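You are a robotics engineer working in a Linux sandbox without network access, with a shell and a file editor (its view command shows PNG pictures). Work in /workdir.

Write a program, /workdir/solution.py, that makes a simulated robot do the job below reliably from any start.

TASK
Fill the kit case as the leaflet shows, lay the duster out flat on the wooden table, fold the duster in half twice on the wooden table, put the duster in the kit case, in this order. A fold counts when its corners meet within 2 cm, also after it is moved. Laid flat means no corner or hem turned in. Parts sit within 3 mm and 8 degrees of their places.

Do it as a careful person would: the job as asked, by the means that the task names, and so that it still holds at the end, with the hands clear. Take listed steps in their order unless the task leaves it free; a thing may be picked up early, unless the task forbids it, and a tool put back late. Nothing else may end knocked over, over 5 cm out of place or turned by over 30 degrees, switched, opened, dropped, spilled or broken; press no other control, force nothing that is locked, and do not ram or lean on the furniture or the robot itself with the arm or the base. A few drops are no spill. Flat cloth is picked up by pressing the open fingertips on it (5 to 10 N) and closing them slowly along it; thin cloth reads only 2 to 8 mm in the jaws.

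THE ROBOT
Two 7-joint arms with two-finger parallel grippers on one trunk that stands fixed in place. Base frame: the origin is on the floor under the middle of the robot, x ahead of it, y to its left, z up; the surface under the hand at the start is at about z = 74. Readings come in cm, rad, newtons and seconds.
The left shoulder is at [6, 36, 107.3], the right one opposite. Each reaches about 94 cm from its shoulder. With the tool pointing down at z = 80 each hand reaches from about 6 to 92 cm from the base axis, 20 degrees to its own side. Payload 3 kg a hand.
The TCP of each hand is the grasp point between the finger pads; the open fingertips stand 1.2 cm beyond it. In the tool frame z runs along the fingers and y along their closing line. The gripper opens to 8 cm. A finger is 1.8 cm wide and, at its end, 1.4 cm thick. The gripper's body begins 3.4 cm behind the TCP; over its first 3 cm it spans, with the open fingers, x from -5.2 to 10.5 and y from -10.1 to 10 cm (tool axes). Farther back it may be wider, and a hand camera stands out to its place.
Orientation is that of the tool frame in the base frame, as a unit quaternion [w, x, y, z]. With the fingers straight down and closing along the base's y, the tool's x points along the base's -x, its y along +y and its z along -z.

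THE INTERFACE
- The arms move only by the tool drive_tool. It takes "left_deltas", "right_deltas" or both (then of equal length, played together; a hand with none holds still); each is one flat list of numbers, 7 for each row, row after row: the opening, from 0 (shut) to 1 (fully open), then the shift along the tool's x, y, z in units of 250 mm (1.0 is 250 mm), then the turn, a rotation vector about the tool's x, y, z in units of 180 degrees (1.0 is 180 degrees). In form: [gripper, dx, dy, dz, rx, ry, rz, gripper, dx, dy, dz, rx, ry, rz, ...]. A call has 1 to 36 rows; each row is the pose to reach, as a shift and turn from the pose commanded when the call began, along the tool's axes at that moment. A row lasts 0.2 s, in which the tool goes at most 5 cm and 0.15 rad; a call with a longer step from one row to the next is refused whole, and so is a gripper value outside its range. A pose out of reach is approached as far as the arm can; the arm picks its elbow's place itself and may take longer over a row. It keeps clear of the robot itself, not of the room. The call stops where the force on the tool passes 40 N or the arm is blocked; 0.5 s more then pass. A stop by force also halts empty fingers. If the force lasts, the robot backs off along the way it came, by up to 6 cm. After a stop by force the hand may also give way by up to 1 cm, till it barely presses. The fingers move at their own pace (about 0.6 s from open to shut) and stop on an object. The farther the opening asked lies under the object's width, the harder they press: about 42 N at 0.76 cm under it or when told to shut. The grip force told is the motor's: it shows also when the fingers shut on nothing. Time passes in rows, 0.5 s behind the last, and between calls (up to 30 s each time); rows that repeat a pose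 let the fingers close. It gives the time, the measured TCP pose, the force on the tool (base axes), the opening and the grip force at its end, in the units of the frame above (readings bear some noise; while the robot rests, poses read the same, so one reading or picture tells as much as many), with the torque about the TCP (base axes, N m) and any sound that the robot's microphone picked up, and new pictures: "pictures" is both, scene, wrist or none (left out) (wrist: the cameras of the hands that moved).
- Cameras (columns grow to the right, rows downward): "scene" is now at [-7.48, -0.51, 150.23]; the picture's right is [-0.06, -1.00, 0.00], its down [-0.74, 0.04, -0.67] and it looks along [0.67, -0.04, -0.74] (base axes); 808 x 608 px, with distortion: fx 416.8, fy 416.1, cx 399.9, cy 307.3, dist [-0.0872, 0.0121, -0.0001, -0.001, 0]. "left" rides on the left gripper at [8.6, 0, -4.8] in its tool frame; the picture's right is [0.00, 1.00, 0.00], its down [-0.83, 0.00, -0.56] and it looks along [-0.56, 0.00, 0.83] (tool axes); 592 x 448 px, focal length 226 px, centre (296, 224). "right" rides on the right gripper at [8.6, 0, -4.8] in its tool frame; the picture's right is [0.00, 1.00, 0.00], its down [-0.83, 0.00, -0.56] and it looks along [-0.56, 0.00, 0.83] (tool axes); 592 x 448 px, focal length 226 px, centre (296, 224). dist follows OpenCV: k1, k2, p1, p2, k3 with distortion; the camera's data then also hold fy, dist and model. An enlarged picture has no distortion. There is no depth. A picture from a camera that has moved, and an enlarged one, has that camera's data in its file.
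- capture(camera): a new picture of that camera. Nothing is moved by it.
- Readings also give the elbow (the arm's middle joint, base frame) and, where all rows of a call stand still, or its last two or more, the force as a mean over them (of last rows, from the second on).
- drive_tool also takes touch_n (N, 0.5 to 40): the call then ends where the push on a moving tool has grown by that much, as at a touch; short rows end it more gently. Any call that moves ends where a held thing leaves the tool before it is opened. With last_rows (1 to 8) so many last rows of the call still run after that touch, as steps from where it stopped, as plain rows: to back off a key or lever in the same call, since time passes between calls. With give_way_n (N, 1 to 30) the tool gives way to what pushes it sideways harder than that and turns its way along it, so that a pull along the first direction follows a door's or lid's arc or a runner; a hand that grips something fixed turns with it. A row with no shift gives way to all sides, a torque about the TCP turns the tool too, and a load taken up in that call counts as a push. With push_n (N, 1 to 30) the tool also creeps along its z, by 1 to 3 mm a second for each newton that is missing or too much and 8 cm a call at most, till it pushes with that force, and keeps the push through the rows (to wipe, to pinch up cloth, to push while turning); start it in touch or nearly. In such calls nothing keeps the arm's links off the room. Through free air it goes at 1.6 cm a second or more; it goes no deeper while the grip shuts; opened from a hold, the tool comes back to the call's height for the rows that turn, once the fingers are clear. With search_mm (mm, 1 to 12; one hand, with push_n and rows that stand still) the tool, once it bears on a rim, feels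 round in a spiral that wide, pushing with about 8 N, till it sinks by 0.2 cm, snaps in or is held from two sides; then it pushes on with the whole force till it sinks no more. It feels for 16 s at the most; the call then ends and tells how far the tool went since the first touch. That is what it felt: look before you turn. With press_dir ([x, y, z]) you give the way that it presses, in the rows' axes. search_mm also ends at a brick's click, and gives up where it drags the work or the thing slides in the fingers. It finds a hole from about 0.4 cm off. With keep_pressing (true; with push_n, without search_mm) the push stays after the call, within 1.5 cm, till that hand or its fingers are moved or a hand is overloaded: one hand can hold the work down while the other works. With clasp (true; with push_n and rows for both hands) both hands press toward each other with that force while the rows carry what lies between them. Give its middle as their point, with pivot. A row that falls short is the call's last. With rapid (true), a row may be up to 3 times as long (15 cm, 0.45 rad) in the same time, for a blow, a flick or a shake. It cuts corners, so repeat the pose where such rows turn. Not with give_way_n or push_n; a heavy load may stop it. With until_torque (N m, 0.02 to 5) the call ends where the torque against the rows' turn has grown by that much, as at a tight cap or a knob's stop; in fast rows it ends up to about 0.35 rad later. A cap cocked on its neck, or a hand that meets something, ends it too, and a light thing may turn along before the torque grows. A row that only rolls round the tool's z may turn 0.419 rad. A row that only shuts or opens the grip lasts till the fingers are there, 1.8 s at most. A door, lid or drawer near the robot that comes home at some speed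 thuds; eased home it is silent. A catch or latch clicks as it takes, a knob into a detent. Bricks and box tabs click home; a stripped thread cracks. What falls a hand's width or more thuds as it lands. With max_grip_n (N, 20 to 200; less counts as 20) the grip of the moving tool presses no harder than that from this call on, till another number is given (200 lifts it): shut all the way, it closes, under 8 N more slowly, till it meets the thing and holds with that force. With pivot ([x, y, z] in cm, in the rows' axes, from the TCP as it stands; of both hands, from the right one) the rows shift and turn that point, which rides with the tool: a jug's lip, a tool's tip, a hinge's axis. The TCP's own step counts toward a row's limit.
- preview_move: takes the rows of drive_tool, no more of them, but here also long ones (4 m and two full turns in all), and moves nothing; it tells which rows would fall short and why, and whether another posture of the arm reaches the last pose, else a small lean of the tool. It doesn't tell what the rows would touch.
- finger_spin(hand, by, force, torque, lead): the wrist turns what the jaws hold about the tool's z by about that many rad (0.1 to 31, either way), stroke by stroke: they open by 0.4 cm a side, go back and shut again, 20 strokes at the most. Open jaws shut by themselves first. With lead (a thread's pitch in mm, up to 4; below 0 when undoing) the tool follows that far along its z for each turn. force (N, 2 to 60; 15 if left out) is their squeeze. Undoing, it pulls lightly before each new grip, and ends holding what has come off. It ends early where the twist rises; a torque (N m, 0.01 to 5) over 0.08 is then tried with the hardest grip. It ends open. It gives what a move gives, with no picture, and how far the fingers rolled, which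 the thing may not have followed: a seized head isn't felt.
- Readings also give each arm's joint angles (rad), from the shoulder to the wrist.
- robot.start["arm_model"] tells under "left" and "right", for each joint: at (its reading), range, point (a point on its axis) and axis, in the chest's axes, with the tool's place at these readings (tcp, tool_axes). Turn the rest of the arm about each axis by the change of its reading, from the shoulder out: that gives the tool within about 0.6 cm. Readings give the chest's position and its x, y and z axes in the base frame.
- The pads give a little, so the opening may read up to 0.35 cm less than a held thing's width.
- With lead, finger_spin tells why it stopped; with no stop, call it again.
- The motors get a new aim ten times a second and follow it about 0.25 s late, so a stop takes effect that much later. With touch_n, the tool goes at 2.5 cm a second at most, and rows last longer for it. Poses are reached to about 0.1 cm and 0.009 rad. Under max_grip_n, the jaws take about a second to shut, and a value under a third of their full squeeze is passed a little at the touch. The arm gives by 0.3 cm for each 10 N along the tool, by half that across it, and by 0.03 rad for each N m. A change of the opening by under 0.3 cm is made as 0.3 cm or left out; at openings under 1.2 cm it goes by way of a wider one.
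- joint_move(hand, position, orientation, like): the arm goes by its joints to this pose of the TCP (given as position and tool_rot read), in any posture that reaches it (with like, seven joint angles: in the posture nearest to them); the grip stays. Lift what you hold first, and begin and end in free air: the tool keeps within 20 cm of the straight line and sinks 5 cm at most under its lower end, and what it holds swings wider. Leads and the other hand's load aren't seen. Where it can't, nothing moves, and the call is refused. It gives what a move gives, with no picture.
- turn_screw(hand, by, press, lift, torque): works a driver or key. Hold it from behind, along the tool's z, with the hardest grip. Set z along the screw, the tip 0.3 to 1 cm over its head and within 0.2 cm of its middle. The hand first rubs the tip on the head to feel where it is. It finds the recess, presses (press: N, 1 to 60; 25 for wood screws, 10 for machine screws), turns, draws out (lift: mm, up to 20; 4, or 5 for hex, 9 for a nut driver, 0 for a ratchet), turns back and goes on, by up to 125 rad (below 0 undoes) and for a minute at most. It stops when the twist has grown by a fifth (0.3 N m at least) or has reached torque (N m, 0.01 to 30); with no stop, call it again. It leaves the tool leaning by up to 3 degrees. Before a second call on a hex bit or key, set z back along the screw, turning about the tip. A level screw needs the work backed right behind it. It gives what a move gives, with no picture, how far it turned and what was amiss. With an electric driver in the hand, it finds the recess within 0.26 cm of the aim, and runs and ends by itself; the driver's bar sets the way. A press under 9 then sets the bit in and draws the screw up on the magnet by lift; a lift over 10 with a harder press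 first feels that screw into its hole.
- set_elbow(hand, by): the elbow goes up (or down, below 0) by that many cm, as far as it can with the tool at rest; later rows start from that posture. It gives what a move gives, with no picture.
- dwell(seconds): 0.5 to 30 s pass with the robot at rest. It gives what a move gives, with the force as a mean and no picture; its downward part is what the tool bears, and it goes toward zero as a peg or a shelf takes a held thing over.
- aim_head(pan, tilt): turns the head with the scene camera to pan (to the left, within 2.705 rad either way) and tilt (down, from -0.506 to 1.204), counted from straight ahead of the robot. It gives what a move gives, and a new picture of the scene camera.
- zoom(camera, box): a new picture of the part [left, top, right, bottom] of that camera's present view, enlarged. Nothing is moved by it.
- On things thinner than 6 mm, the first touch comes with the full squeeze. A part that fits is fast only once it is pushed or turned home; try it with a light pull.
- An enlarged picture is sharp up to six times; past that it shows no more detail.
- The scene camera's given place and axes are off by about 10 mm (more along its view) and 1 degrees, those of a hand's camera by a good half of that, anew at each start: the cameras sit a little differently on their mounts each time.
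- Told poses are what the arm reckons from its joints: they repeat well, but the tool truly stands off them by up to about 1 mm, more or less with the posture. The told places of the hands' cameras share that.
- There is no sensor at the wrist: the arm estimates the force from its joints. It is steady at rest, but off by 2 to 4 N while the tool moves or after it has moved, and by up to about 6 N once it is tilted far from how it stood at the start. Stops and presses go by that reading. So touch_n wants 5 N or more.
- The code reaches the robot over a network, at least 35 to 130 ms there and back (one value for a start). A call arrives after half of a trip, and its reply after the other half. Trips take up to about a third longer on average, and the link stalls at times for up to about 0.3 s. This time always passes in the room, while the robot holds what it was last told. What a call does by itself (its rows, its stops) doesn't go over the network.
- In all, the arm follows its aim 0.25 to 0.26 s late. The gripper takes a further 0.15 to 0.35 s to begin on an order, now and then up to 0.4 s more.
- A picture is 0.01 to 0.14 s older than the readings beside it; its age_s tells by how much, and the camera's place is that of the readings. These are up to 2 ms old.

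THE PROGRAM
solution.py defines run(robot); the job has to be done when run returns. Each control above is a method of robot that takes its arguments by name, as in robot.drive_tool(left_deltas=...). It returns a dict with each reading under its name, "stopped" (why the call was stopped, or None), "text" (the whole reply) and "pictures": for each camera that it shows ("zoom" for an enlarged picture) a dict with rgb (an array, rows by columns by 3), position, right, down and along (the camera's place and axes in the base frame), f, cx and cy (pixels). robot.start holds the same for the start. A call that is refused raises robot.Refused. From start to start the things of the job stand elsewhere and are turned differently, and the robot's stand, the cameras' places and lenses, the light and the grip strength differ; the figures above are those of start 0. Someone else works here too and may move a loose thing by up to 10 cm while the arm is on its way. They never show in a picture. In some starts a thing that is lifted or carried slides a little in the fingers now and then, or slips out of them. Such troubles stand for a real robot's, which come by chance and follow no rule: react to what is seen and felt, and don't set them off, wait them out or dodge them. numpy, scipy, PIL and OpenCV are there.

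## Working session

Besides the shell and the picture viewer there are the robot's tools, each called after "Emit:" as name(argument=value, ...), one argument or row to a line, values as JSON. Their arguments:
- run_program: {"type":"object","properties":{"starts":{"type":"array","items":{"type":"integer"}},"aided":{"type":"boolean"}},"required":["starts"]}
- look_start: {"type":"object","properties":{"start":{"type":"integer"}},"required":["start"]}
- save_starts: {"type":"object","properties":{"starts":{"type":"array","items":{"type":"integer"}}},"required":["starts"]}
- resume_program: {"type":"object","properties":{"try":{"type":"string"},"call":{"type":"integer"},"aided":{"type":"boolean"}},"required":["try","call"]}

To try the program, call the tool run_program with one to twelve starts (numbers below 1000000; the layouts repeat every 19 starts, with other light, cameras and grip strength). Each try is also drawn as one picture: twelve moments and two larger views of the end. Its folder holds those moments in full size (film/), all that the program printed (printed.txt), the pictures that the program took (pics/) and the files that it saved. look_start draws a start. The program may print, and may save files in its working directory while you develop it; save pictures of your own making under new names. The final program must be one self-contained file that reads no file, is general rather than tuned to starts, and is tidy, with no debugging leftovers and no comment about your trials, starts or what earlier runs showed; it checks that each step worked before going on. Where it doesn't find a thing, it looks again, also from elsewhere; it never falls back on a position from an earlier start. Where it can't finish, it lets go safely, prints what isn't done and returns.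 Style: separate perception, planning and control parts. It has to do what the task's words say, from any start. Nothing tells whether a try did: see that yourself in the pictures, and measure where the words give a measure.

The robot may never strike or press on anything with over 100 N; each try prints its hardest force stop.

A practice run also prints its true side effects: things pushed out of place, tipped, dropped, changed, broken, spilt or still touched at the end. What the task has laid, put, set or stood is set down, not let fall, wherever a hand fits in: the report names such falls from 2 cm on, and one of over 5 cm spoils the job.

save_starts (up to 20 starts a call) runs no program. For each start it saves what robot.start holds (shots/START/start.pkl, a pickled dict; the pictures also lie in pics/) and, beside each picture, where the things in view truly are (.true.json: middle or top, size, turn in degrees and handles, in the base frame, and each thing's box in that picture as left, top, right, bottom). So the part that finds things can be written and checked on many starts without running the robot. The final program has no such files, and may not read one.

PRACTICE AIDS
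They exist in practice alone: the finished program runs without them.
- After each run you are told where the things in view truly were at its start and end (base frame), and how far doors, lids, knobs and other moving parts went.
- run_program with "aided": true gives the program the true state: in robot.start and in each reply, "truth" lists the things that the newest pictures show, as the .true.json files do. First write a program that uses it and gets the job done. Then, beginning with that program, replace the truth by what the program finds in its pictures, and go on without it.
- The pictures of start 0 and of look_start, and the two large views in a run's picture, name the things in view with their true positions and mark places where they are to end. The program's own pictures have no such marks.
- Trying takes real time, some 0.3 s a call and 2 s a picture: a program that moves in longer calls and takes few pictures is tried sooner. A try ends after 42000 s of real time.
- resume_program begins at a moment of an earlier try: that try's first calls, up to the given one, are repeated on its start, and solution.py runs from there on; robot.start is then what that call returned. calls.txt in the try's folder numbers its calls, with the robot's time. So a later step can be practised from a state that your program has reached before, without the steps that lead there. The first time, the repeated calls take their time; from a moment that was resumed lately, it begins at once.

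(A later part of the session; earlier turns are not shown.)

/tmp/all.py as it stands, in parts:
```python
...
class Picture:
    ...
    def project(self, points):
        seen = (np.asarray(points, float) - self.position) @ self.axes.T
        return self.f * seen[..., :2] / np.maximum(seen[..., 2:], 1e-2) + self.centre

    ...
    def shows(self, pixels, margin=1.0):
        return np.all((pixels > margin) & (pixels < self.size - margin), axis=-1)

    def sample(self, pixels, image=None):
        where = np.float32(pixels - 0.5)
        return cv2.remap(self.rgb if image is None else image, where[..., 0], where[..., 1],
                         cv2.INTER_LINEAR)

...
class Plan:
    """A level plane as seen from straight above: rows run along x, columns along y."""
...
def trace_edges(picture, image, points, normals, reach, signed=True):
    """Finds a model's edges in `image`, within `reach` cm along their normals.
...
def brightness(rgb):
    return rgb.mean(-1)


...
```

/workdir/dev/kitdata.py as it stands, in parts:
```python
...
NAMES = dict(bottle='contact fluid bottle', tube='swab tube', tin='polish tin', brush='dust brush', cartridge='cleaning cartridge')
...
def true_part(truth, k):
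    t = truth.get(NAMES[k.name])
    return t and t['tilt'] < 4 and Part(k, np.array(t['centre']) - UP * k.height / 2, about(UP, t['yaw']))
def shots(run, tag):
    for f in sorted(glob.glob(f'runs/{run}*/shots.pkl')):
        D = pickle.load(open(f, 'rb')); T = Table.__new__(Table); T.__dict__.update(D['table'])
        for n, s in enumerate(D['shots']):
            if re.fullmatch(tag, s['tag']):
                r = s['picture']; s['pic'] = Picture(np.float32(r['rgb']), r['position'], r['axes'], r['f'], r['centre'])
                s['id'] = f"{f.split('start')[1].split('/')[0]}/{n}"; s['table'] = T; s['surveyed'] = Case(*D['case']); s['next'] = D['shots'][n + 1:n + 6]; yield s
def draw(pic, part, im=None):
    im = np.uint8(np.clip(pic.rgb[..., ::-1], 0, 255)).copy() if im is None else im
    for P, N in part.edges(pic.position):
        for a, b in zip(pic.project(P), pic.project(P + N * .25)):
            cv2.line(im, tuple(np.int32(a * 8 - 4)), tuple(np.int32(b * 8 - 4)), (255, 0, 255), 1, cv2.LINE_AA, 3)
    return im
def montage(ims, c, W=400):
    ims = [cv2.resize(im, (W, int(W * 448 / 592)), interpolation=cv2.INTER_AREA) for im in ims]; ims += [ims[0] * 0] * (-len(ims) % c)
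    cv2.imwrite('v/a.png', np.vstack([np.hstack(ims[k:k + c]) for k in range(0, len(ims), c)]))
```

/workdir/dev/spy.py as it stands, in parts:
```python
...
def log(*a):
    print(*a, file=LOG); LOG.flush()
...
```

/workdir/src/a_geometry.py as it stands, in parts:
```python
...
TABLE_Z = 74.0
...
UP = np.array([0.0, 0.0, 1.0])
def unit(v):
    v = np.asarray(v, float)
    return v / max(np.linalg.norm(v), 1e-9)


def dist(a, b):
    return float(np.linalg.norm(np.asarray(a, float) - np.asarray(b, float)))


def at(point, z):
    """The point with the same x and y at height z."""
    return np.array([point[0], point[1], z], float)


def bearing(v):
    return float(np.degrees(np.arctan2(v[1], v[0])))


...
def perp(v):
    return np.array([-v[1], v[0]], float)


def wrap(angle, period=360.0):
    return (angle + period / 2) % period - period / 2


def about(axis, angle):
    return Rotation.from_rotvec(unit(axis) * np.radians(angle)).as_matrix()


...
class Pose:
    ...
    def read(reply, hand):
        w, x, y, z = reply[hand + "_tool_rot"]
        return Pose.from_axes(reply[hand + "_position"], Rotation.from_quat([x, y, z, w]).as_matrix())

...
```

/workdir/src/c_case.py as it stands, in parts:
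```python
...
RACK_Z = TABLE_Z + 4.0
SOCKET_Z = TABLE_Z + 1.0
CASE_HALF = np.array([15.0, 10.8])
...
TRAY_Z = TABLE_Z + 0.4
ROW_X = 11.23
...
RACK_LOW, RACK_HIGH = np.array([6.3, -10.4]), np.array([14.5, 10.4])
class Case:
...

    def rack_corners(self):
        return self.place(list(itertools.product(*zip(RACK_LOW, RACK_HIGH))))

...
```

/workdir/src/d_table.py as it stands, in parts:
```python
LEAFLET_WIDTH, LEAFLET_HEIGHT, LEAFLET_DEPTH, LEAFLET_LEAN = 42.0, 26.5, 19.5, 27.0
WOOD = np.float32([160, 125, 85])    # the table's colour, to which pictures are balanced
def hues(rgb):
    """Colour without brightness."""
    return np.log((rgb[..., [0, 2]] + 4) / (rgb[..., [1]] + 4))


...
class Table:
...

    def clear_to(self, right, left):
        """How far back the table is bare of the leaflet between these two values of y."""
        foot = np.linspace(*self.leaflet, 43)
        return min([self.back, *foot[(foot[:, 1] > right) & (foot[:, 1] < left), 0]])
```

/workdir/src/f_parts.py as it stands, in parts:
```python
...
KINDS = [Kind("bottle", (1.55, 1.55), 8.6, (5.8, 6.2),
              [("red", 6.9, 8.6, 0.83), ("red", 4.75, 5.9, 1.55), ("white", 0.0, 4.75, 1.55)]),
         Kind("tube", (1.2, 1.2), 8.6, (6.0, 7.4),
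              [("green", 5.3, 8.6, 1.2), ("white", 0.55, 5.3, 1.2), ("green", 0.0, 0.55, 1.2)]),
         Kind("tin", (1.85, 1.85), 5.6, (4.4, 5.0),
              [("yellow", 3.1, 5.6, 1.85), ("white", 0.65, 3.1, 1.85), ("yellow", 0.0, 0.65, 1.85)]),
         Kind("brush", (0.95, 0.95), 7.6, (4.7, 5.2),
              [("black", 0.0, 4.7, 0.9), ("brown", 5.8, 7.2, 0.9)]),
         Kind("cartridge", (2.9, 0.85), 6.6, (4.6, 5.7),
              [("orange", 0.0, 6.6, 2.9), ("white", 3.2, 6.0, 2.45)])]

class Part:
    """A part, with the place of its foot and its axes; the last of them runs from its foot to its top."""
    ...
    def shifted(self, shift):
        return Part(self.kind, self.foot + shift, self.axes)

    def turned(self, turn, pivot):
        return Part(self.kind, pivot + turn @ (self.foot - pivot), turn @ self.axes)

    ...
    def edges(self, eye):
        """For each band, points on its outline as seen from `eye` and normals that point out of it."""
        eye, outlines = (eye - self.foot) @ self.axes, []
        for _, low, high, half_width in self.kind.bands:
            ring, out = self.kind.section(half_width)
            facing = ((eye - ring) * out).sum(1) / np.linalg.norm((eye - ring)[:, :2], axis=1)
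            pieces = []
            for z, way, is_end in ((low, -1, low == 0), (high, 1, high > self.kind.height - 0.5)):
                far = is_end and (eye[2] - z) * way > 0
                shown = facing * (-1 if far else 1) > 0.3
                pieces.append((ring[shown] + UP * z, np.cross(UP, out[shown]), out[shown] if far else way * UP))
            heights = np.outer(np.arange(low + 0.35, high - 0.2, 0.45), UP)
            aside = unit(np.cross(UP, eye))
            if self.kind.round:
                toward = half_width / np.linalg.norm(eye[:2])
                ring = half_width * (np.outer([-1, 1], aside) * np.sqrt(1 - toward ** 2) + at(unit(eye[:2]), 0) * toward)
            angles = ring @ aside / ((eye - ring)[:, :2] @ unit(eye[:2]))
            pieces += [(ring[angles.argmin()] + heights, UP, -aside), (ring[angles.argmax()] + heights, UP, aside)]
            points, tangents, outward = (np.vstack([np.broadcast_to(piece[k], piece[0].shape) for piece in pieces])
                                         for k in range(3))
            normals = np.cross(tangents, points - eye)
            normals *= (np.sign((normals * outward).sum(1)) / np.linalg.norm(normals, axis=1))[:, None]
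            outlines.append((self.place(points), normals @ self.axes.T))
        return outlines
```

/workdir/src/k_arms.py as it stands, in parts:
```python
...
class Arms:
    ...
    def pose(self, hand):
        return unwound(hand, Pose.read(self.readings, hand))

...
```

View /workdir/v/a.png

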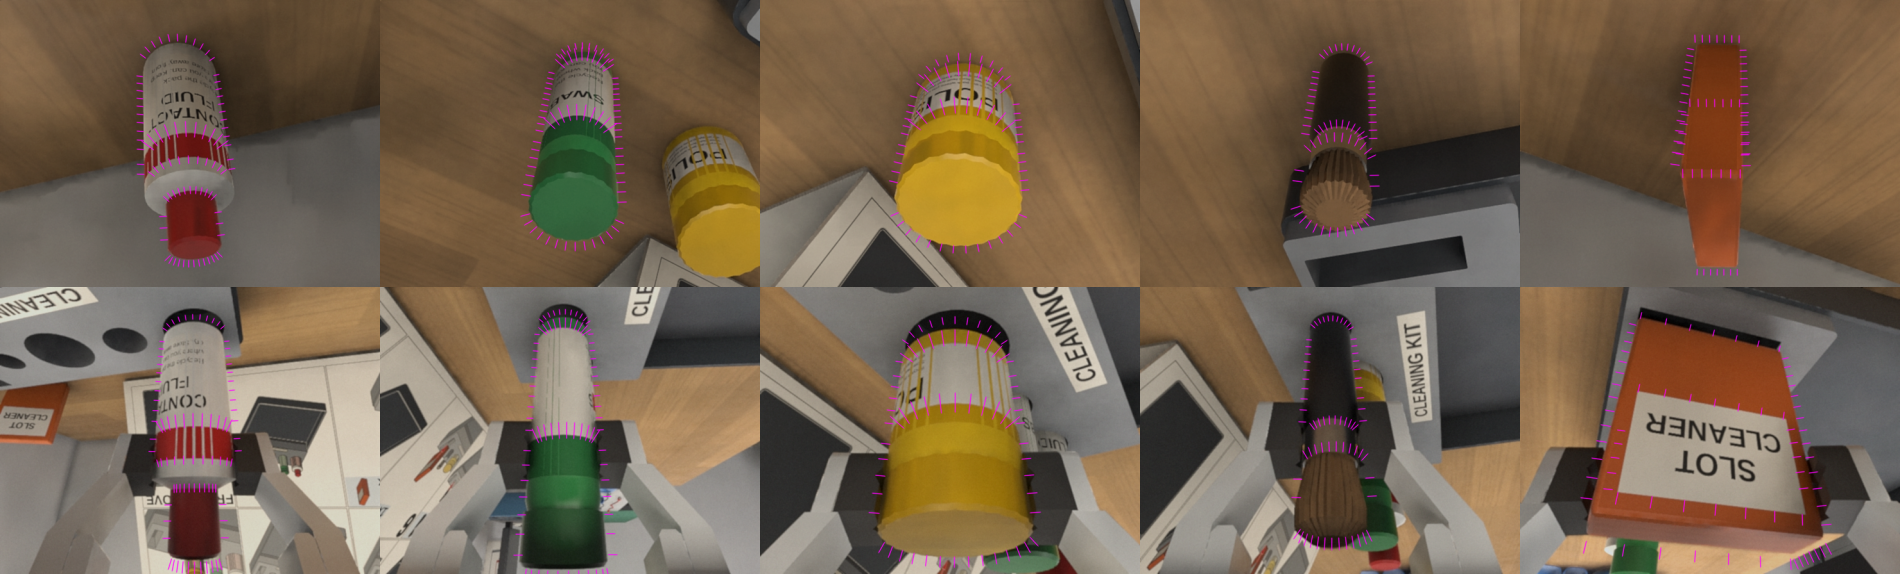

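```bash
cd /workdir && python3 - <<'EOF'
s = open('src/f_parts.py').read()
s = s.replace('''[("orange", 0.0, 6.6, 2.9), ("white", 3.2, 6.0, 2.45)])]''', '''[("orange", 0.0, 6.6, 2.9)])]''')
s = s.replace('("brown", 5.8, 7.2, 0.9)', '(None, 5.8, 7.2, 0.9)')
s = s.replace("shown = facing * (-1 if far else 1) > 0.3", "shown = facing < 0.1 if far else facing > 0.15")
s += '''

COLOURS = {"red": (1.1, -0.1), "green": (-0.55, -0.42), "yellow": (0.26, -1.3), "orange": (0.68, -0.8),
           "white": (0.08, -0.12)}


def likeness(rgb, colour):
    """How far the pixels differ from the table toward a colour, from 0 to 1."""
    if colour == "black":
        return np.clip(np.log(80 / (brightness(rgb) + 1)) / 0.9, 0, 1)
    way, off = np.array(COLOURS[colour]) - hues(WOOD), hues(rgb) - hues(WOOD)
    return np.clip((off @ way - np.abs(off @ perp(way))) / (way @ way) * 1.3, 0, 1)


def colour_match(picture, part, shifts):
    """For each shift of the part, how well the edges of its bands part their colours from others."""
    steps = []
    for (colour, low, high, _), (points, normals) in zip(part.kind.bands, part.edges(picture.position)):
        if colour and high - low > 1:
            inside, outside = (picture.project(points + normals * out + shifts[:, None]) for out in (-0.28, 0.3))
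            steps.append((likeness(picture.sample(inside), colour) - likeness(picture.sample(outside), colour))
                         * picture.shows(outside))
    return np.hstack(steps).mean(1)


def best_match(picture, parts, shifts):
    """The part that matches the picture best after one of the shifts, and its match."""
    matches = np.array([colour_match(picture, part, shifts) for part in parts])
    which, shift = np.unravel_index(matches.argmax(), matches.shape)
    return parts[which].shifted(shifts[shift]), float(matches.max())


def grid(step, *spans):
    """All sums of multiples of `step` along the spans, which reach both ways."""
    lines = [np.outer(np.arange(-int(length / step), int(length / step) + 1) * step, unit(span))
             for span in spans for length in [np.linalg.norm(span)]]
    return np.array([sum(shifts) for shifts in itertools.product(*lines)])


def fit_part(picture, part, leeway, frame=np.eye(3)):
    """The part, moved so that its edges fit the picture, and the share of them that do.

    `leeway` tells how far it may be off along (cm) and about (degrees) each axis of `frame`.
    """
    for reach in (0.4, 0.25, 0.15):
        points, normals = (np.vstack(arrays) for arrays in zip(*part.edges(picture.position)))
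        pixels, across, scale, strength = trace_edges(picture, picture.rgb, points, normals, reach, signed=False)
        weight, pivot = np.clip(strength / 8, 0, 1), part.middle

        def motion(q):
            return Rotation.from_rotvec(frame @ (q * leeway)[3:], degrees=True).as_matrix(), frame @ (q * leeway)[:3]

        def misfit(q):
            turn, shift = motion(q)
            return ((picture.project(pivot + (points - pivot) @ turn.T + shift) - pixels) * across).sum(1) / scale

        q = optimize.least_squares(lambda q: np.r_[misfit(q) * weight / (reach / 4), q], np.zeros(6), loss="cauchy").x
        part = part.turned(motion(q)[0], pivot).shifted(motion(q)[1])
    return part, float(np.mean((np.abs(misfit(q)) < 0.08) * (weight > 0.3)))


def attitudes(kind, lying):
    """The part at the origin, in the attitudes in which it may rest there."""
    if not lying:
        return [Part(kind, np.zeros(3), about(UP, yaw)) for yaw in range(0, 1 if kind.round else 180, 10)]
    parts = [Part(kind, np.zeros(3), about(UP, yaw) @ about([1, 0, 0], 90)) for yaw in range(0, 360, 12)]
    return [part.shifted(UP * kind.half[1] - part.place([0, 0, np.mean(kind.bands[0][1:3])])) for part in parts]


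def find_part(picture, kind, table, case, lying=False):
    """The best match for a part that stands or lies on the table or in the tray, and how good it is."""
    colour, low, high, half_width = kind.bands[0]
    z = TABLE_Z + (kind.half[1] if lying else (low + high) / 2)
    plan = Plan(picture, (table.front, table.right), (table.back, table.left), z, 0.3)
    like = np.float32(likeness(plan.rgb, colour) * (plan.seen & ~table.hidden(picture.position, plan.places, z)))
    blobs = cv2.GaussianBlur(like, (0, 0), half_width / 0.45) - cv2.GaussianBlur(like, (0, 0), half_width / 0.15)
    peaks = (blobs == ndimage.maximum_filter(blobs, 13)) & (blobs > 0.06)
    found = [(None, 0.0)]
    for place in plan.places[peaks][np.argsort(-blobs[peaks])[:5]]:
        parts = [part.shifted(at(place, case.floor(place))) for part in attitudes(kind, lying)]
        found.append(best_match(picture, parts, grid(0.3, (2.4, 0, 0), (0, 2.4, 0))))
    part, match = max(found, key=lambda pair: pair[1])
    return part and fit_part(picture, part, [0.5, 0.5, 0.01, 0.01, 0.01, 8])[0], match


def find_held(picture, expected, pose):
    """The part between the fingers, which may have slid and turned there, and the share of its edges that fit."""
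    along, closing, down = pose.axes.T
    spins = (0,) if expected.kind.round else (0, -9, 9, -18, 18)
    parts = [expected.turned(about(closing, tilt) @ about(expected.axes[:, 2], spin), pose.position)
             for tilt in (0, -5, 5, -10, 10, -16, 16) for spin in spins]
    part, _ = best_match(picture, parts, grid(0.25, along * 0.8, down * 1.6))
    return fit_part(picture, part, [0.4, 0.15, 0.4, 1.0, 4.0, 1.0 if part.kind.round else 6.0], pose.axes)
'''
open('src/f_parts.py', 'w').write(s)
s = open('src/c_case.py').read()
s = s.replace("SOCKET_Z = TABLE_Z + 1.0", "SOCKET_Z = TABLE_Z + 1.4")
s = s.replace('''    def rack_corners(self):''', '''    def floor(self, place):
        """The height of what lies under a place."""
        local = self.local(place)
        return TABLE_Z if np.any(np.abs(local) > CASE_HALF) else TRAY_Z if local[0] < RACK_LOW[0] else RACK_Z

    def rack_corners(self):''')
open('src/c_case.py', 'w').write(s)
s = open('src/d_table.py').read()
s = s.replace('''    def clear_to(self''', '''    def hidden(self, eye, places, z):
        """Whether the leaflet, or the table under it, is what is seen from `eye` toward places at height z."""
        right, left = self.leaflet
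        back = -perp(unit(left - right))
        corners = [at(end + back * depth, TABLE_Z + up) for end in (right, left) for depth, up in (
            (0, 0), (LEAFLET_DEPTH, 0), (LEAFLET_HEIGHT * np.tan(np.radians(LEAFLET_LEAN)), LEAFLET_HEIGHT))]
        shadow = [(eye + (corner - eye) * (eye[2] - z) / max(eye[2] - corner[2], 1.0))[:2] for corner in corners]
        faces = spatial.ConvexHull(shadow).equations
        return np.all(places @ faces[:, :2].T + faces[:, 2] < 0, axis=-1)

    def clear_to(self''')
open('src/d_table.py', 'w').write(s)
EOF
cat > dev/t_k2.py <<'EOF'
exec(open('dev/kitdata.py').read())
res = {}; bad = []; t0 = time.time(); n = 0
for s in shots('049', sys.argv[1]):
    if s['kind'] not in ('bottle', 'tin', 'cartridge'): continue
    for k in KINDS:
        p = true_part(s['truth'], k); pic = s['pic']; n += 1
        f, m = find_part(pic, k, s['table'], s['surveyed'])
        px = p and pic.project(p.corners()); vis = p and p.foot[2] < 74.2 and pic.shows(px).all() and px[:, 1].max() < 295
        err = p and f and dist(f.foot, p.foot)
        if vis and err is not None and err < 1: res.setdefault(k.name, []).append((m, err, 0 if k.round else abs(wrap(bearing(f.axes[:, 0]) - bearing(p.axes[:, 0]), 180))))
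        elif vis: print('MISS', s['id'], k.name, round(m, 2), err and round(err, 1)); bad.append(draw(pic, f or p))
        elif f and (err is None or err > 1):
            t = s['truth'][NAMES[k.name]]; near = dist(f.foot[:2], t['centre'][:2]) < 6
            res.setdefault(k.name + (' lying' if t['tilt'] > 10 else ' seated' if t['centre'][2] - k.height / 2 > 74.5 else ' partly') + (' near' if near else ' false'), []).append((m, 0, 0))
for key, v in sorted(res.items()): print(key, len(v), *np.percentile(v, [0, 10, 50, 90, 100], axis=0).T[:1 + 2 * (' ' not in key)])
print((time.time() - t0) / n)
if bad: montage(bad[:9], 3, 592)
EOF
python3 dev/t_k2.py over
```

```text
MISS 1/0 brush 0.53 16.1
MISS 1/1 brush 0.54 16.0
MISS 1/2 brush 0.52 16.0
MISS 1/22 brush 0.49 16.0
MISS 10/0 cartridge 0.0 None
MISS 10/20 cartridge 0.0 None
MISS 10/21 cartridge 0.0 None
MISS 10/22 cartridge 0.0 None
MISS 10/30 cartridge 0.0 None
MISS 14/0 brush 0.54 16.0
MISS 14/20 brush 0.53 16.0
MISS 15/0 brush 0.5 14.5
MISS 15/0 cartridge 0.0 None
MISS 15/20 brush 0.48 14.5
MISS 15/20 cartridge 0.0 None
MISS 15/37 cartridge 0.0 None
MISS 3/0 brush 0.46 17.7
MISS 3/14 brush 0.44 17.7
MISS 3/22 brush 0.44 17.8
MISS 5/0 brush 0.54 16.1
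MISS 5/13 brush 0.51 16.0
MISS 6/0 brush 0.45 12.5
MISS 6/1 brush 0.42 12.4
MISS 6/2 brush 0.43 12.3
MISS 6/22 brush 0.47 12.5
MISS 7/0 brush 0.51 12.1
MISS 7/20 brush 0.53 12.1
MISS 7/24 brush 0.54 11.9
MISS 9/0 cartridge 0.0 None
MISS 9/20 cartridge 0.0 None
MISS 9/40 cartridge 0.0 None
bottle 26 [0.46 0.46 0.56 0.71 0.73] [0.02 0.03 0.1  0.17 0.24] [0. 0. 0. 0. 0.]
bottle seated false 2 [0.04 0.04 0.04 0.05 0.05]
bottle seated near 23 [0.36 0.38 0.43 0.48 0.52]
brush 17 [0.57 0.58 0.64 0.71 0.74] [0.03 0.05 0.12 0.35 0.38] [0. 0. 0. 0. 0.]
brush seated false 1 [0.28 0.28 0.28 0.28 0.28]
brush seated near 12 [0.44 0.45 0.51 0.52 0.53]
cartridge 42 [0.4  0.41 0.57 0.77 0.83] [0.06 0.07 0.16 0.24 0.59] [ 0.05  1.04  3.51  5.85 14.86]
cartridge partly near 1 [0.31 0.31 0.31 0.31 0.31]
tin 33 [0.25 0.33 0.56 0.7  0.85] [0.01 0.05 0.14 0.25 0.31] [0. 0. 0. 0. 0.]
tin partly false 1 [0.03 0.03 0.03 0.03 0.03]
tin seated near 10 [0.3  0.3  0.31 0.35 0.37]
tube 22 [0.62 0.64 0.73 0.87 0.9 ] [0.01 0.05 0.13 0.28 0.45] [0. 0. 0. 0. 0.]
tube seated near 27 [0.43 0.46 0.5  0.55 0.59]
0.07341773018004402
```

```bash
cd /workdir && python3 - <<'EOF'
s = open('src/f_parts.py').read()
s = s.replace('''    blobs = cv2.GaussianBlur(like, (0, 0), half_width / 0.45) - cv2.GaussianBlur(like, (0, 0), half_width / 0.15)
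''', '''    if colour == "black":            # empty sockets are as dark
        like[np.all(np.abs(case.local(plan.places) - [ROW_X, 0]) < [4.0, 11.0], axis=-1)] = 0
    blobs = cv2.GaussianBlur(like, (0, 0), 2.2) - cv2.GaussianBlur(like, (0, 0), 12)
''')
s = s.replace("colour, low, high, half_width = kind.bands[0]", "colour, low, high, _ = kind.bands[0]")
s = s.replace("toward = half_width / np.linalg.norm(eye[:2])", "toward = min(half_width / np.linalg.norm(eye[:2]), 0.9)")
s = s.replace("shown = facing < 0.1 if far else facing > 0.15", "shown = facing < 0.1 if far else facing > 0.15")
open('src/f_parts.py', 'w').write(s)
EOF
python3 dev/t_k2.py over; python3 dev/t_k2.py 'hover' | tail -22
```

```text
MISS 1/0 brush 0.31 30.2
MISS 1/0 cartridge 0.49 1.2
MISS 1/1 brush 0.3 30.2
MISS 1/1 cartridge 0.49 1.2
MISS 1/2 brush 0.29 30.2
MISS 1/2 cartridge 0.5 1.1
MISS 1/22 brush 0.3 30.1
MISS 1/22 cartridge 0.34 3.0
MISS 1/42 cartridge 0.35 3.1
MISS 14/0 cartridge 0.29 2.9
MISS 14/20 cartridge 0.3 2.8
MISS 14/24 cartridge 0.4 2.5
MISS 14/26 cartridge 0.42 1.8
MISS 15/0 brush 0.28 14.9
MISS 15/0 cartridge 0.2 2.8
MISS 15/20 brush 0.29 29.5
MISS 6/0 brush 0.31 16.1
MISS 6/1 brush 0.29 16.1
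MISS 6/2 brush 0.28 28.9
MISS 6/22 brush 0.3 29.0
MISS 7/0 brush 0.31 16.5
MISS 7/20 brush 0.33 16.5
MISS 7/24 brush 0.32 16.5
MISS 9/0 cartridge 0.25 5.1
bottle 26 [0.46 0.46 0.56 0.71 0.73] [0.02 0.03 0.1  0.17 0.24] [0. 0. 0. 0. 0.]
bottle seated false 2 [0.05 0.05 0.05 0.05 0.05]
bottle seated near 23 [0.36 0.39 0.43 0.51 0.52]
brush 24 [0.53 0.57 0.62 0.7  0.74] [0.03 0.05 0.11 0.34 0.38] [0. 0. 0. 0. 0.]
brush seated false 13 [0.27 0.28 0.29 0.32 0.33]
cartridge 42 [0.16 0.17 0.45 0.7  0.83] [0.03 0.08 0.19 0.33 0.75] [ 0.05  0.87  2.63  7.33 24.82]
cartridge partly near 5 [0.23 0.26 0.36 0.37 0.38]
tin 33 [0.25 0.34 0.56 0.7  0.85] [0.01 0.05 0.14 0.25 0.31] [0. 0. 0. 0. 0.]
tin partly false 2 [0.02 0.02 0.03 0.03 0.03]
tin seated false 3 [0.02 0.02 0.02 0.09 0.1 ]
tin seated near 10 [0.3  0.3  0.31 0.35 0.37]
tube 22 [0.62 0.64 0.73 0.87 0.9 ] [0.01 0.05 0.13 0.28 0.45] [0. 0. 0. 0. 0.]
tube seated near 27 [0.43 0.46 0.5  0.55 0.59]
0.09710998383779375
MISS 1/3 brush 0.45 25.4
bottle 10 [0.57 0.62 0.78 0.83 0.83] [0.05 0.06 0.12 0.19 0.24] [0. 0. 0. 0. 0.]
bottle partly near 1 [0.11 0.11 0.11 0.11 0.11]
bottle seated false 4 [0.02 0.03 0.08 0.13 0.13]
bottle seated near 1 [0.21 0.21 0.21 0.21 0.21]
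brush 3 [0.58 0.59 0.61 0.64 0.65] [0.1  0.11 0.15 0.19 0.2 ] [0. 0. 0. 0. 0.]
brush partly false 13 [0.14 0.3  0.37 0.49 0.54]
brush seated false 10 [0.17 0.17 0.3  0.42 0.44]
cartridge 16 [0.47 0.53 0.75 0.87 0.92] [0.06 0.14 0.29 0.4  0.49] [0.06 0.13 0.54 2.15 5.21]
cartridge partly false 6 [0.05 0.05 0.06 0.15 0.16]
cartridge partly near 5 [0.13 0.17 0.26 0.41 0.45]
tin 12 [0.75 0.75 0.82 0.85 0.87] [0.   0.03 0.12 0.16 0.2 ] [0. 0. 0. 0. 0.]
tin partly false 1 [0.14 0.14 0.14 0.14 0.14]
tin partly near 2 [0.2  0.24 0.42 0.61 0.65]
tin seated false 6 [0.02 0.02 0.04 0.09 0.13]
tube 2 [0.68 0.7  0.78 0.86 0.87] [0.22 0.22 0.23 0.24 0.25] [0. 0. 0. 0. 0.]
tube partly false 2 [0.06 0.07 0.1  0.13 0.14]
tube seated near 2 [0.11 0.11 0.11 0.11 0.11]
0.07660097374635584
```

```bash
cd /workdir && wc -l src/*.py dev/*.py | tail -80 && cat src/a_geometry.py src/b_pictures.py
```

```text
    19 dev/brief.py
    27 dev/c1.py
    14 dev/c10.py
    26 dev/c11.py
    38 dev/c12.py
    34 dev/c13.py
    34 dev/c14.py
    27 dev/c15.py
    22 dev/c16.py
    38 dev/c17.py
    28 dev/c18.py
    27 dev/c19.py
    18 dev/c2.py
    36 dev/c20.py
    30 dev/c3.py
    30 dev/c4.py
    32 dev/c5.py
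    38 dev/c6.py
    28 dev/c7.py
    14 dev/c8.py
    14 dev/c9.py
    24 dev/cam.py
     9 dev/crop.py
    16 dev/d1.py
    17 dev/e1.py
    25 dev/e2.py
    19 dev/e3.py
    26 dev/e4.py
    19 dev/e5.py
    33 dev/e6.py
    75 dev/f1.py
    54 dev/f2.py
    73 dev/f3.py
    22 dev/g1.py
    67 dev/k1.py
    24 dev/kitdata.py
    38 dev/lab.py
    15 dev/mont.py
    12 dev/pick.py
    42 dev/r.py
    11 dev/r1.py
    13 dev/r2.py
    16 dev/r3.py
    12 dev/r4.py
    12 dev/r5.py
    15 dev/r6.py
    20 dev/r7.py
     5 dev/resume.py
    21 dev/s1.py
    11 dev/shots.py
    54 dev/spy.py
     9 dev/t_bias.py
    30 dev/t_cal.py
    25 dev/t_corner.py
    13 dev/t_fold1.py
    14 dev/t_fold2.py
    24 dev/t_folds.py
    15 dev/t_k1.py
    17 dev/t_k2.py
    15 dev/t_kit.py
    59 dev/t_layout.py
    21 dev/t_lays.py
    11 dev/t_off.py
     6 dev/t_p0.py
    22 dev/t_p1.py
     9 dev/t_p2.py
    11 dev/t_pairs.py
    15 dev/t_plan.py
    26 dev/t_prof.py
    16 dev/t_replay.py
    14 dev/t_sheet.py
    12 dev/t_sill.py
    15 dev/t_table.py
     9 dev/t_table0.py
    22 dev/t_wall.py
    15 dev/t_why.py
    18 dev/tops.py
    40 dev/work.py
   158 dev/x_cloth.py
  3909 total
"""Fill the cleaning kit, lay the duster flat, fold it twice and put it in the case.

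Lengths are in cm, angles in degrees, and places in the robot's base frame.
The file has four parts: geometry, perception, planning and control.
"""
import contextlib
import copy
import itertools

import cv2
import numpy as np
from scipy import ndimage, optimize, spatial
from scipy.spatial.transform import Rotation

# =====================================================================================
# Geometry
# =====================================================================================

TABLE_Z = 74.0
FINGERTIP = 1.2                      # the fingertips' reach beyond the TCP
HANDS = ("left", "right")
SIDE = {"left": 1.0, "right": -1.0}
UP = np.array([0.0, 0.0, 1.0])


def unit(v):
    v = np.asarray(v, float)
    return v / max(np.linalg.norm(v), 1e-9)


def dist(a, b):
    return float(np.linalg.norm(np.asarray(a, float) - np.asarray(b, float)))


def at(point, z):
    """The point with the same x and y at height z."""
    return np.array([point[0], point[1], z], float)


def bearing(v):
    return float(np.degrees(np.arctan2(v[1], v[0])))


def heading(angle):
    return np.array([np.cos(np.radians(angle)), np.sin(np.radians(angle))])


def perp(v):
    return np.array([-v[1], v[0]], float)


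def wrap(angle, period=360.0):
    return (angle + period / 2) % period - period / 2


def about(axis, angle):
    return Rotation.from_rotvec(unit(axis) * np.radians(angle)).as_matrix()


def turn_between(a, b):
    return Rotation.from_matrix(a.T @ b).as_rotvec()


def continued(before, turn):
    """The rotation vector `turn`, told the long way round if that goes on from `before`."""
    return min(turn, turn - 2 * np.pi * unit(turn), key=lambda other: dist(other, before))


class Pose:
    """The place and attitude of a tool.

    With no pitch and roll the fingers point down and the hand's camera looks toward the
    bearing `yaw`; the fingers close across that bearing. A positive pitch leans the hand
    away from its camera's side, and roll leans it along its closing line.
    """
    DOWN = np.diag([-1.0, 1.0, -1.0])

    def __init__(self, position, yaw=0.0, pitch=0.0, roll=0.0):
        self.position = np.array(position, float)
        self.angles = np.array([yaw, pitch, roll], float)
        self.yaw = float(yaw)
        self.axes = Rotation.from_euler("ZYX", self.angles, degrees=True).as_matrix() @ self.DOWN

    @staticmethod
    def from_axes(position, axes):
        return Pose(position, *Rotation.from_matrix(axes @ Pose.DOWN).as_euler("ZYX", degrees=True))

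    @staticmethod
    def read(reply, hand):
        w, x, y, z = reply[hand + "_tool_rot"]
        return Pose.from_axes(reply[hand + "_position"], Rotation.from_quat([x, y, z, w]).as_matrix())

    def moved_to(self, position):
        return Pose(position, *self.angles)

    def shifted(self, shift):
        return self.moved_to(self.position + shift)

    def raised_to(self, z):
        return self.moved_to(at(self.position, z))

    def turned(self, axis, angle):
        return Pose.from_axes(self.position, about(axis, angle) @ self.axes)

    def toward(self, other, share):
        return Pose(self.position + (other.position - self.position) * share,
                    *(self.angles + (other.angles - self.angles) * share))

    def place(self, local):
        return self.position + np.asarray(local, float) @ self.axes.T


# =====================================================================================
# Perception
# =====================================================================================

class Picture:
    """A picture free of distortion, with the place and axes of its camera."""

    def __init__(self, rgb, position, axes, f, centre):
        self.rgb, self.position, self.axes, self.f, self.centre = rgb, position, axes, f, centre

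    @staticmethod
    def read(data):
        axes = Rotation.from_matrix([data["right"], data["down"], data["along"]]).as_matrix()
        return Picture(np.ascontiguousarray(data["rgb"], np.float32),
                       np.array(data["position"], float), axes, data["f"],
                       np.array([data["cx"], data["cy"]]))

    def remounted(self, mount):
        """The same picture from a camera shifted (cm) and turned (rad) along its own axes."""
        return Picture(self.rgb, self.position + mount[:3] @ self.axes,
                       Rotation.from_rotvec(mount[3:6]).as_matrix() @ self.axes,
                       self.f, self.centre)

    def tinted(self, gains):
        return Picture(self.rgb * np.float32(gains), self.position, self.axes, self.f, self.centre)

    @property
    def size(self):
        return np.array(self.rgb.shape[1::-1])

    def project(self, points):
        seen = (np.asarray(points, float) - self.position) @ self.axes.T
        return self.f * seen[..., :2] / np.maximum(seen[..., 2:], 1e-2) + self.centre

    def rays(self, pixels):
        flat = (np.asarray(pixels, float) - self.centre) / self.f
        return np.concatenate([flat, np.ones_like(flat[..., :1])], -1) @ self.axes

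    def on_level(self, pixels, z):
        rays = self.rays(pixels)
        return self.position + rays * (z - self.position[2]) / np.minimum(rays[..., 2:], -1e-6)

    def shows(self, pixels, margin=1.0):
        return np.all((pixels > margin) & (pixels < self.size - margin), axis=-1)

    def sample(self, pixels, image=None):
        where = np.float32(pixels - 0.5)
        return cv2.remap(self.rgb if image is None else image, where[..., 0], where[..., 1],
                         cv2.INTER_LINEAR)

    def box_round(self, points, margin=6):
        pixels = self.project(points)
        low = np.clip(pixels.min(0) - margin, 0, self.size - 16)
        high = np.clip(pixels.max(0) + margin, low + 16, self.size)
        return [int(v) for v in (*low, *high)]


class Plan:
    """A level plane as seen from straight above: rows run along x, columns along y."""

    def __init__(self, picture, low, high, z, cell):
        self.low, self.cell = np.array(low, float), cell
        x, y = np.meshgrid(np.arange(low[0], high[0], cell), np.arange(low[1], high[1], cell),
                           indexing="ij")
        self.places = np.stack([x, y], -1)
        pixels = picture.project(np.stack([x, y, np.full_like(x, z)], -1))
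        self.seen = picture.shows(pixels)
        self.rgb = picture.sample(pixels)


def trace_edges(picture, image, points, normals, reach, signed=True):
    """Finds a model's edges in `image`, within `reach` cm along their normals.

    With `signed`, only steps that rise along the normal count. Returns for each point the
    pixel of the edge, the direction across it, the pixels per cm and the step's strength.
    """
    start = picture.project(points)
    along = (picture.project(points + normals * 0.01) - start) / 0.01
    scale = np.linalg.norm(along, axis=1)
    offsets = np.linspace(-reach, reach, 41)
    pixels = start[:, None] + along[:, None] * offsets[None, :, None]
    profile = picture.sample(pixels, image).reshape(len(points), len(offsets), -1)
    blur = np.clip(0.7 / (np.median(scale) * (offsets[1] - offsets[0])), 0.7, 6)
    slope = ndimage.gaussian_filter1d(profile, blur, axis=1, order=1, mode="nearest") * blur
    slope = np.maximum(slope[..., 0], 0) if signed else np.linalg.norm(slope, axis=2)
    best = np.argmax(slope * (1 - 0.4 * (offsets / reach) ** 2), axis=1).clip(1, len(offsets) - 2)
    before, peak, after = (slope[np.arange(len(points)), best + k] for k in (-1, 0, 1))
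    between = np.clip(0.5 * (after - before) / np.maximum(2 * peak - before - after, 1e-6), -1, 1)
    found = offsets[best] + between * (offsets[1] - offsets[0])
    strength = peak * picture.shows(pixels).all(1) * (np.abs(found) < 0.9 * reach)
    return start + along * found[:, None], along / scale[:, None], scale, strength


def brightness(rgb):
    return rgb.mean(-1)


def blueness(rgb):
    return (rgb[..., 2] - rgb[..., 0]) / (rgb[..., 2] + rgb[..., 0] + 20)


def largest_patch(mask, weight=None):
    labels, count = ndimage.label(mask)
    if count == 0:
        return mask
    sizes = ndimage.sum(mask if weight is None else weight, labels, np.arange(1, count + 1))
    return labels == 1 + np.argmax(sizes)
```

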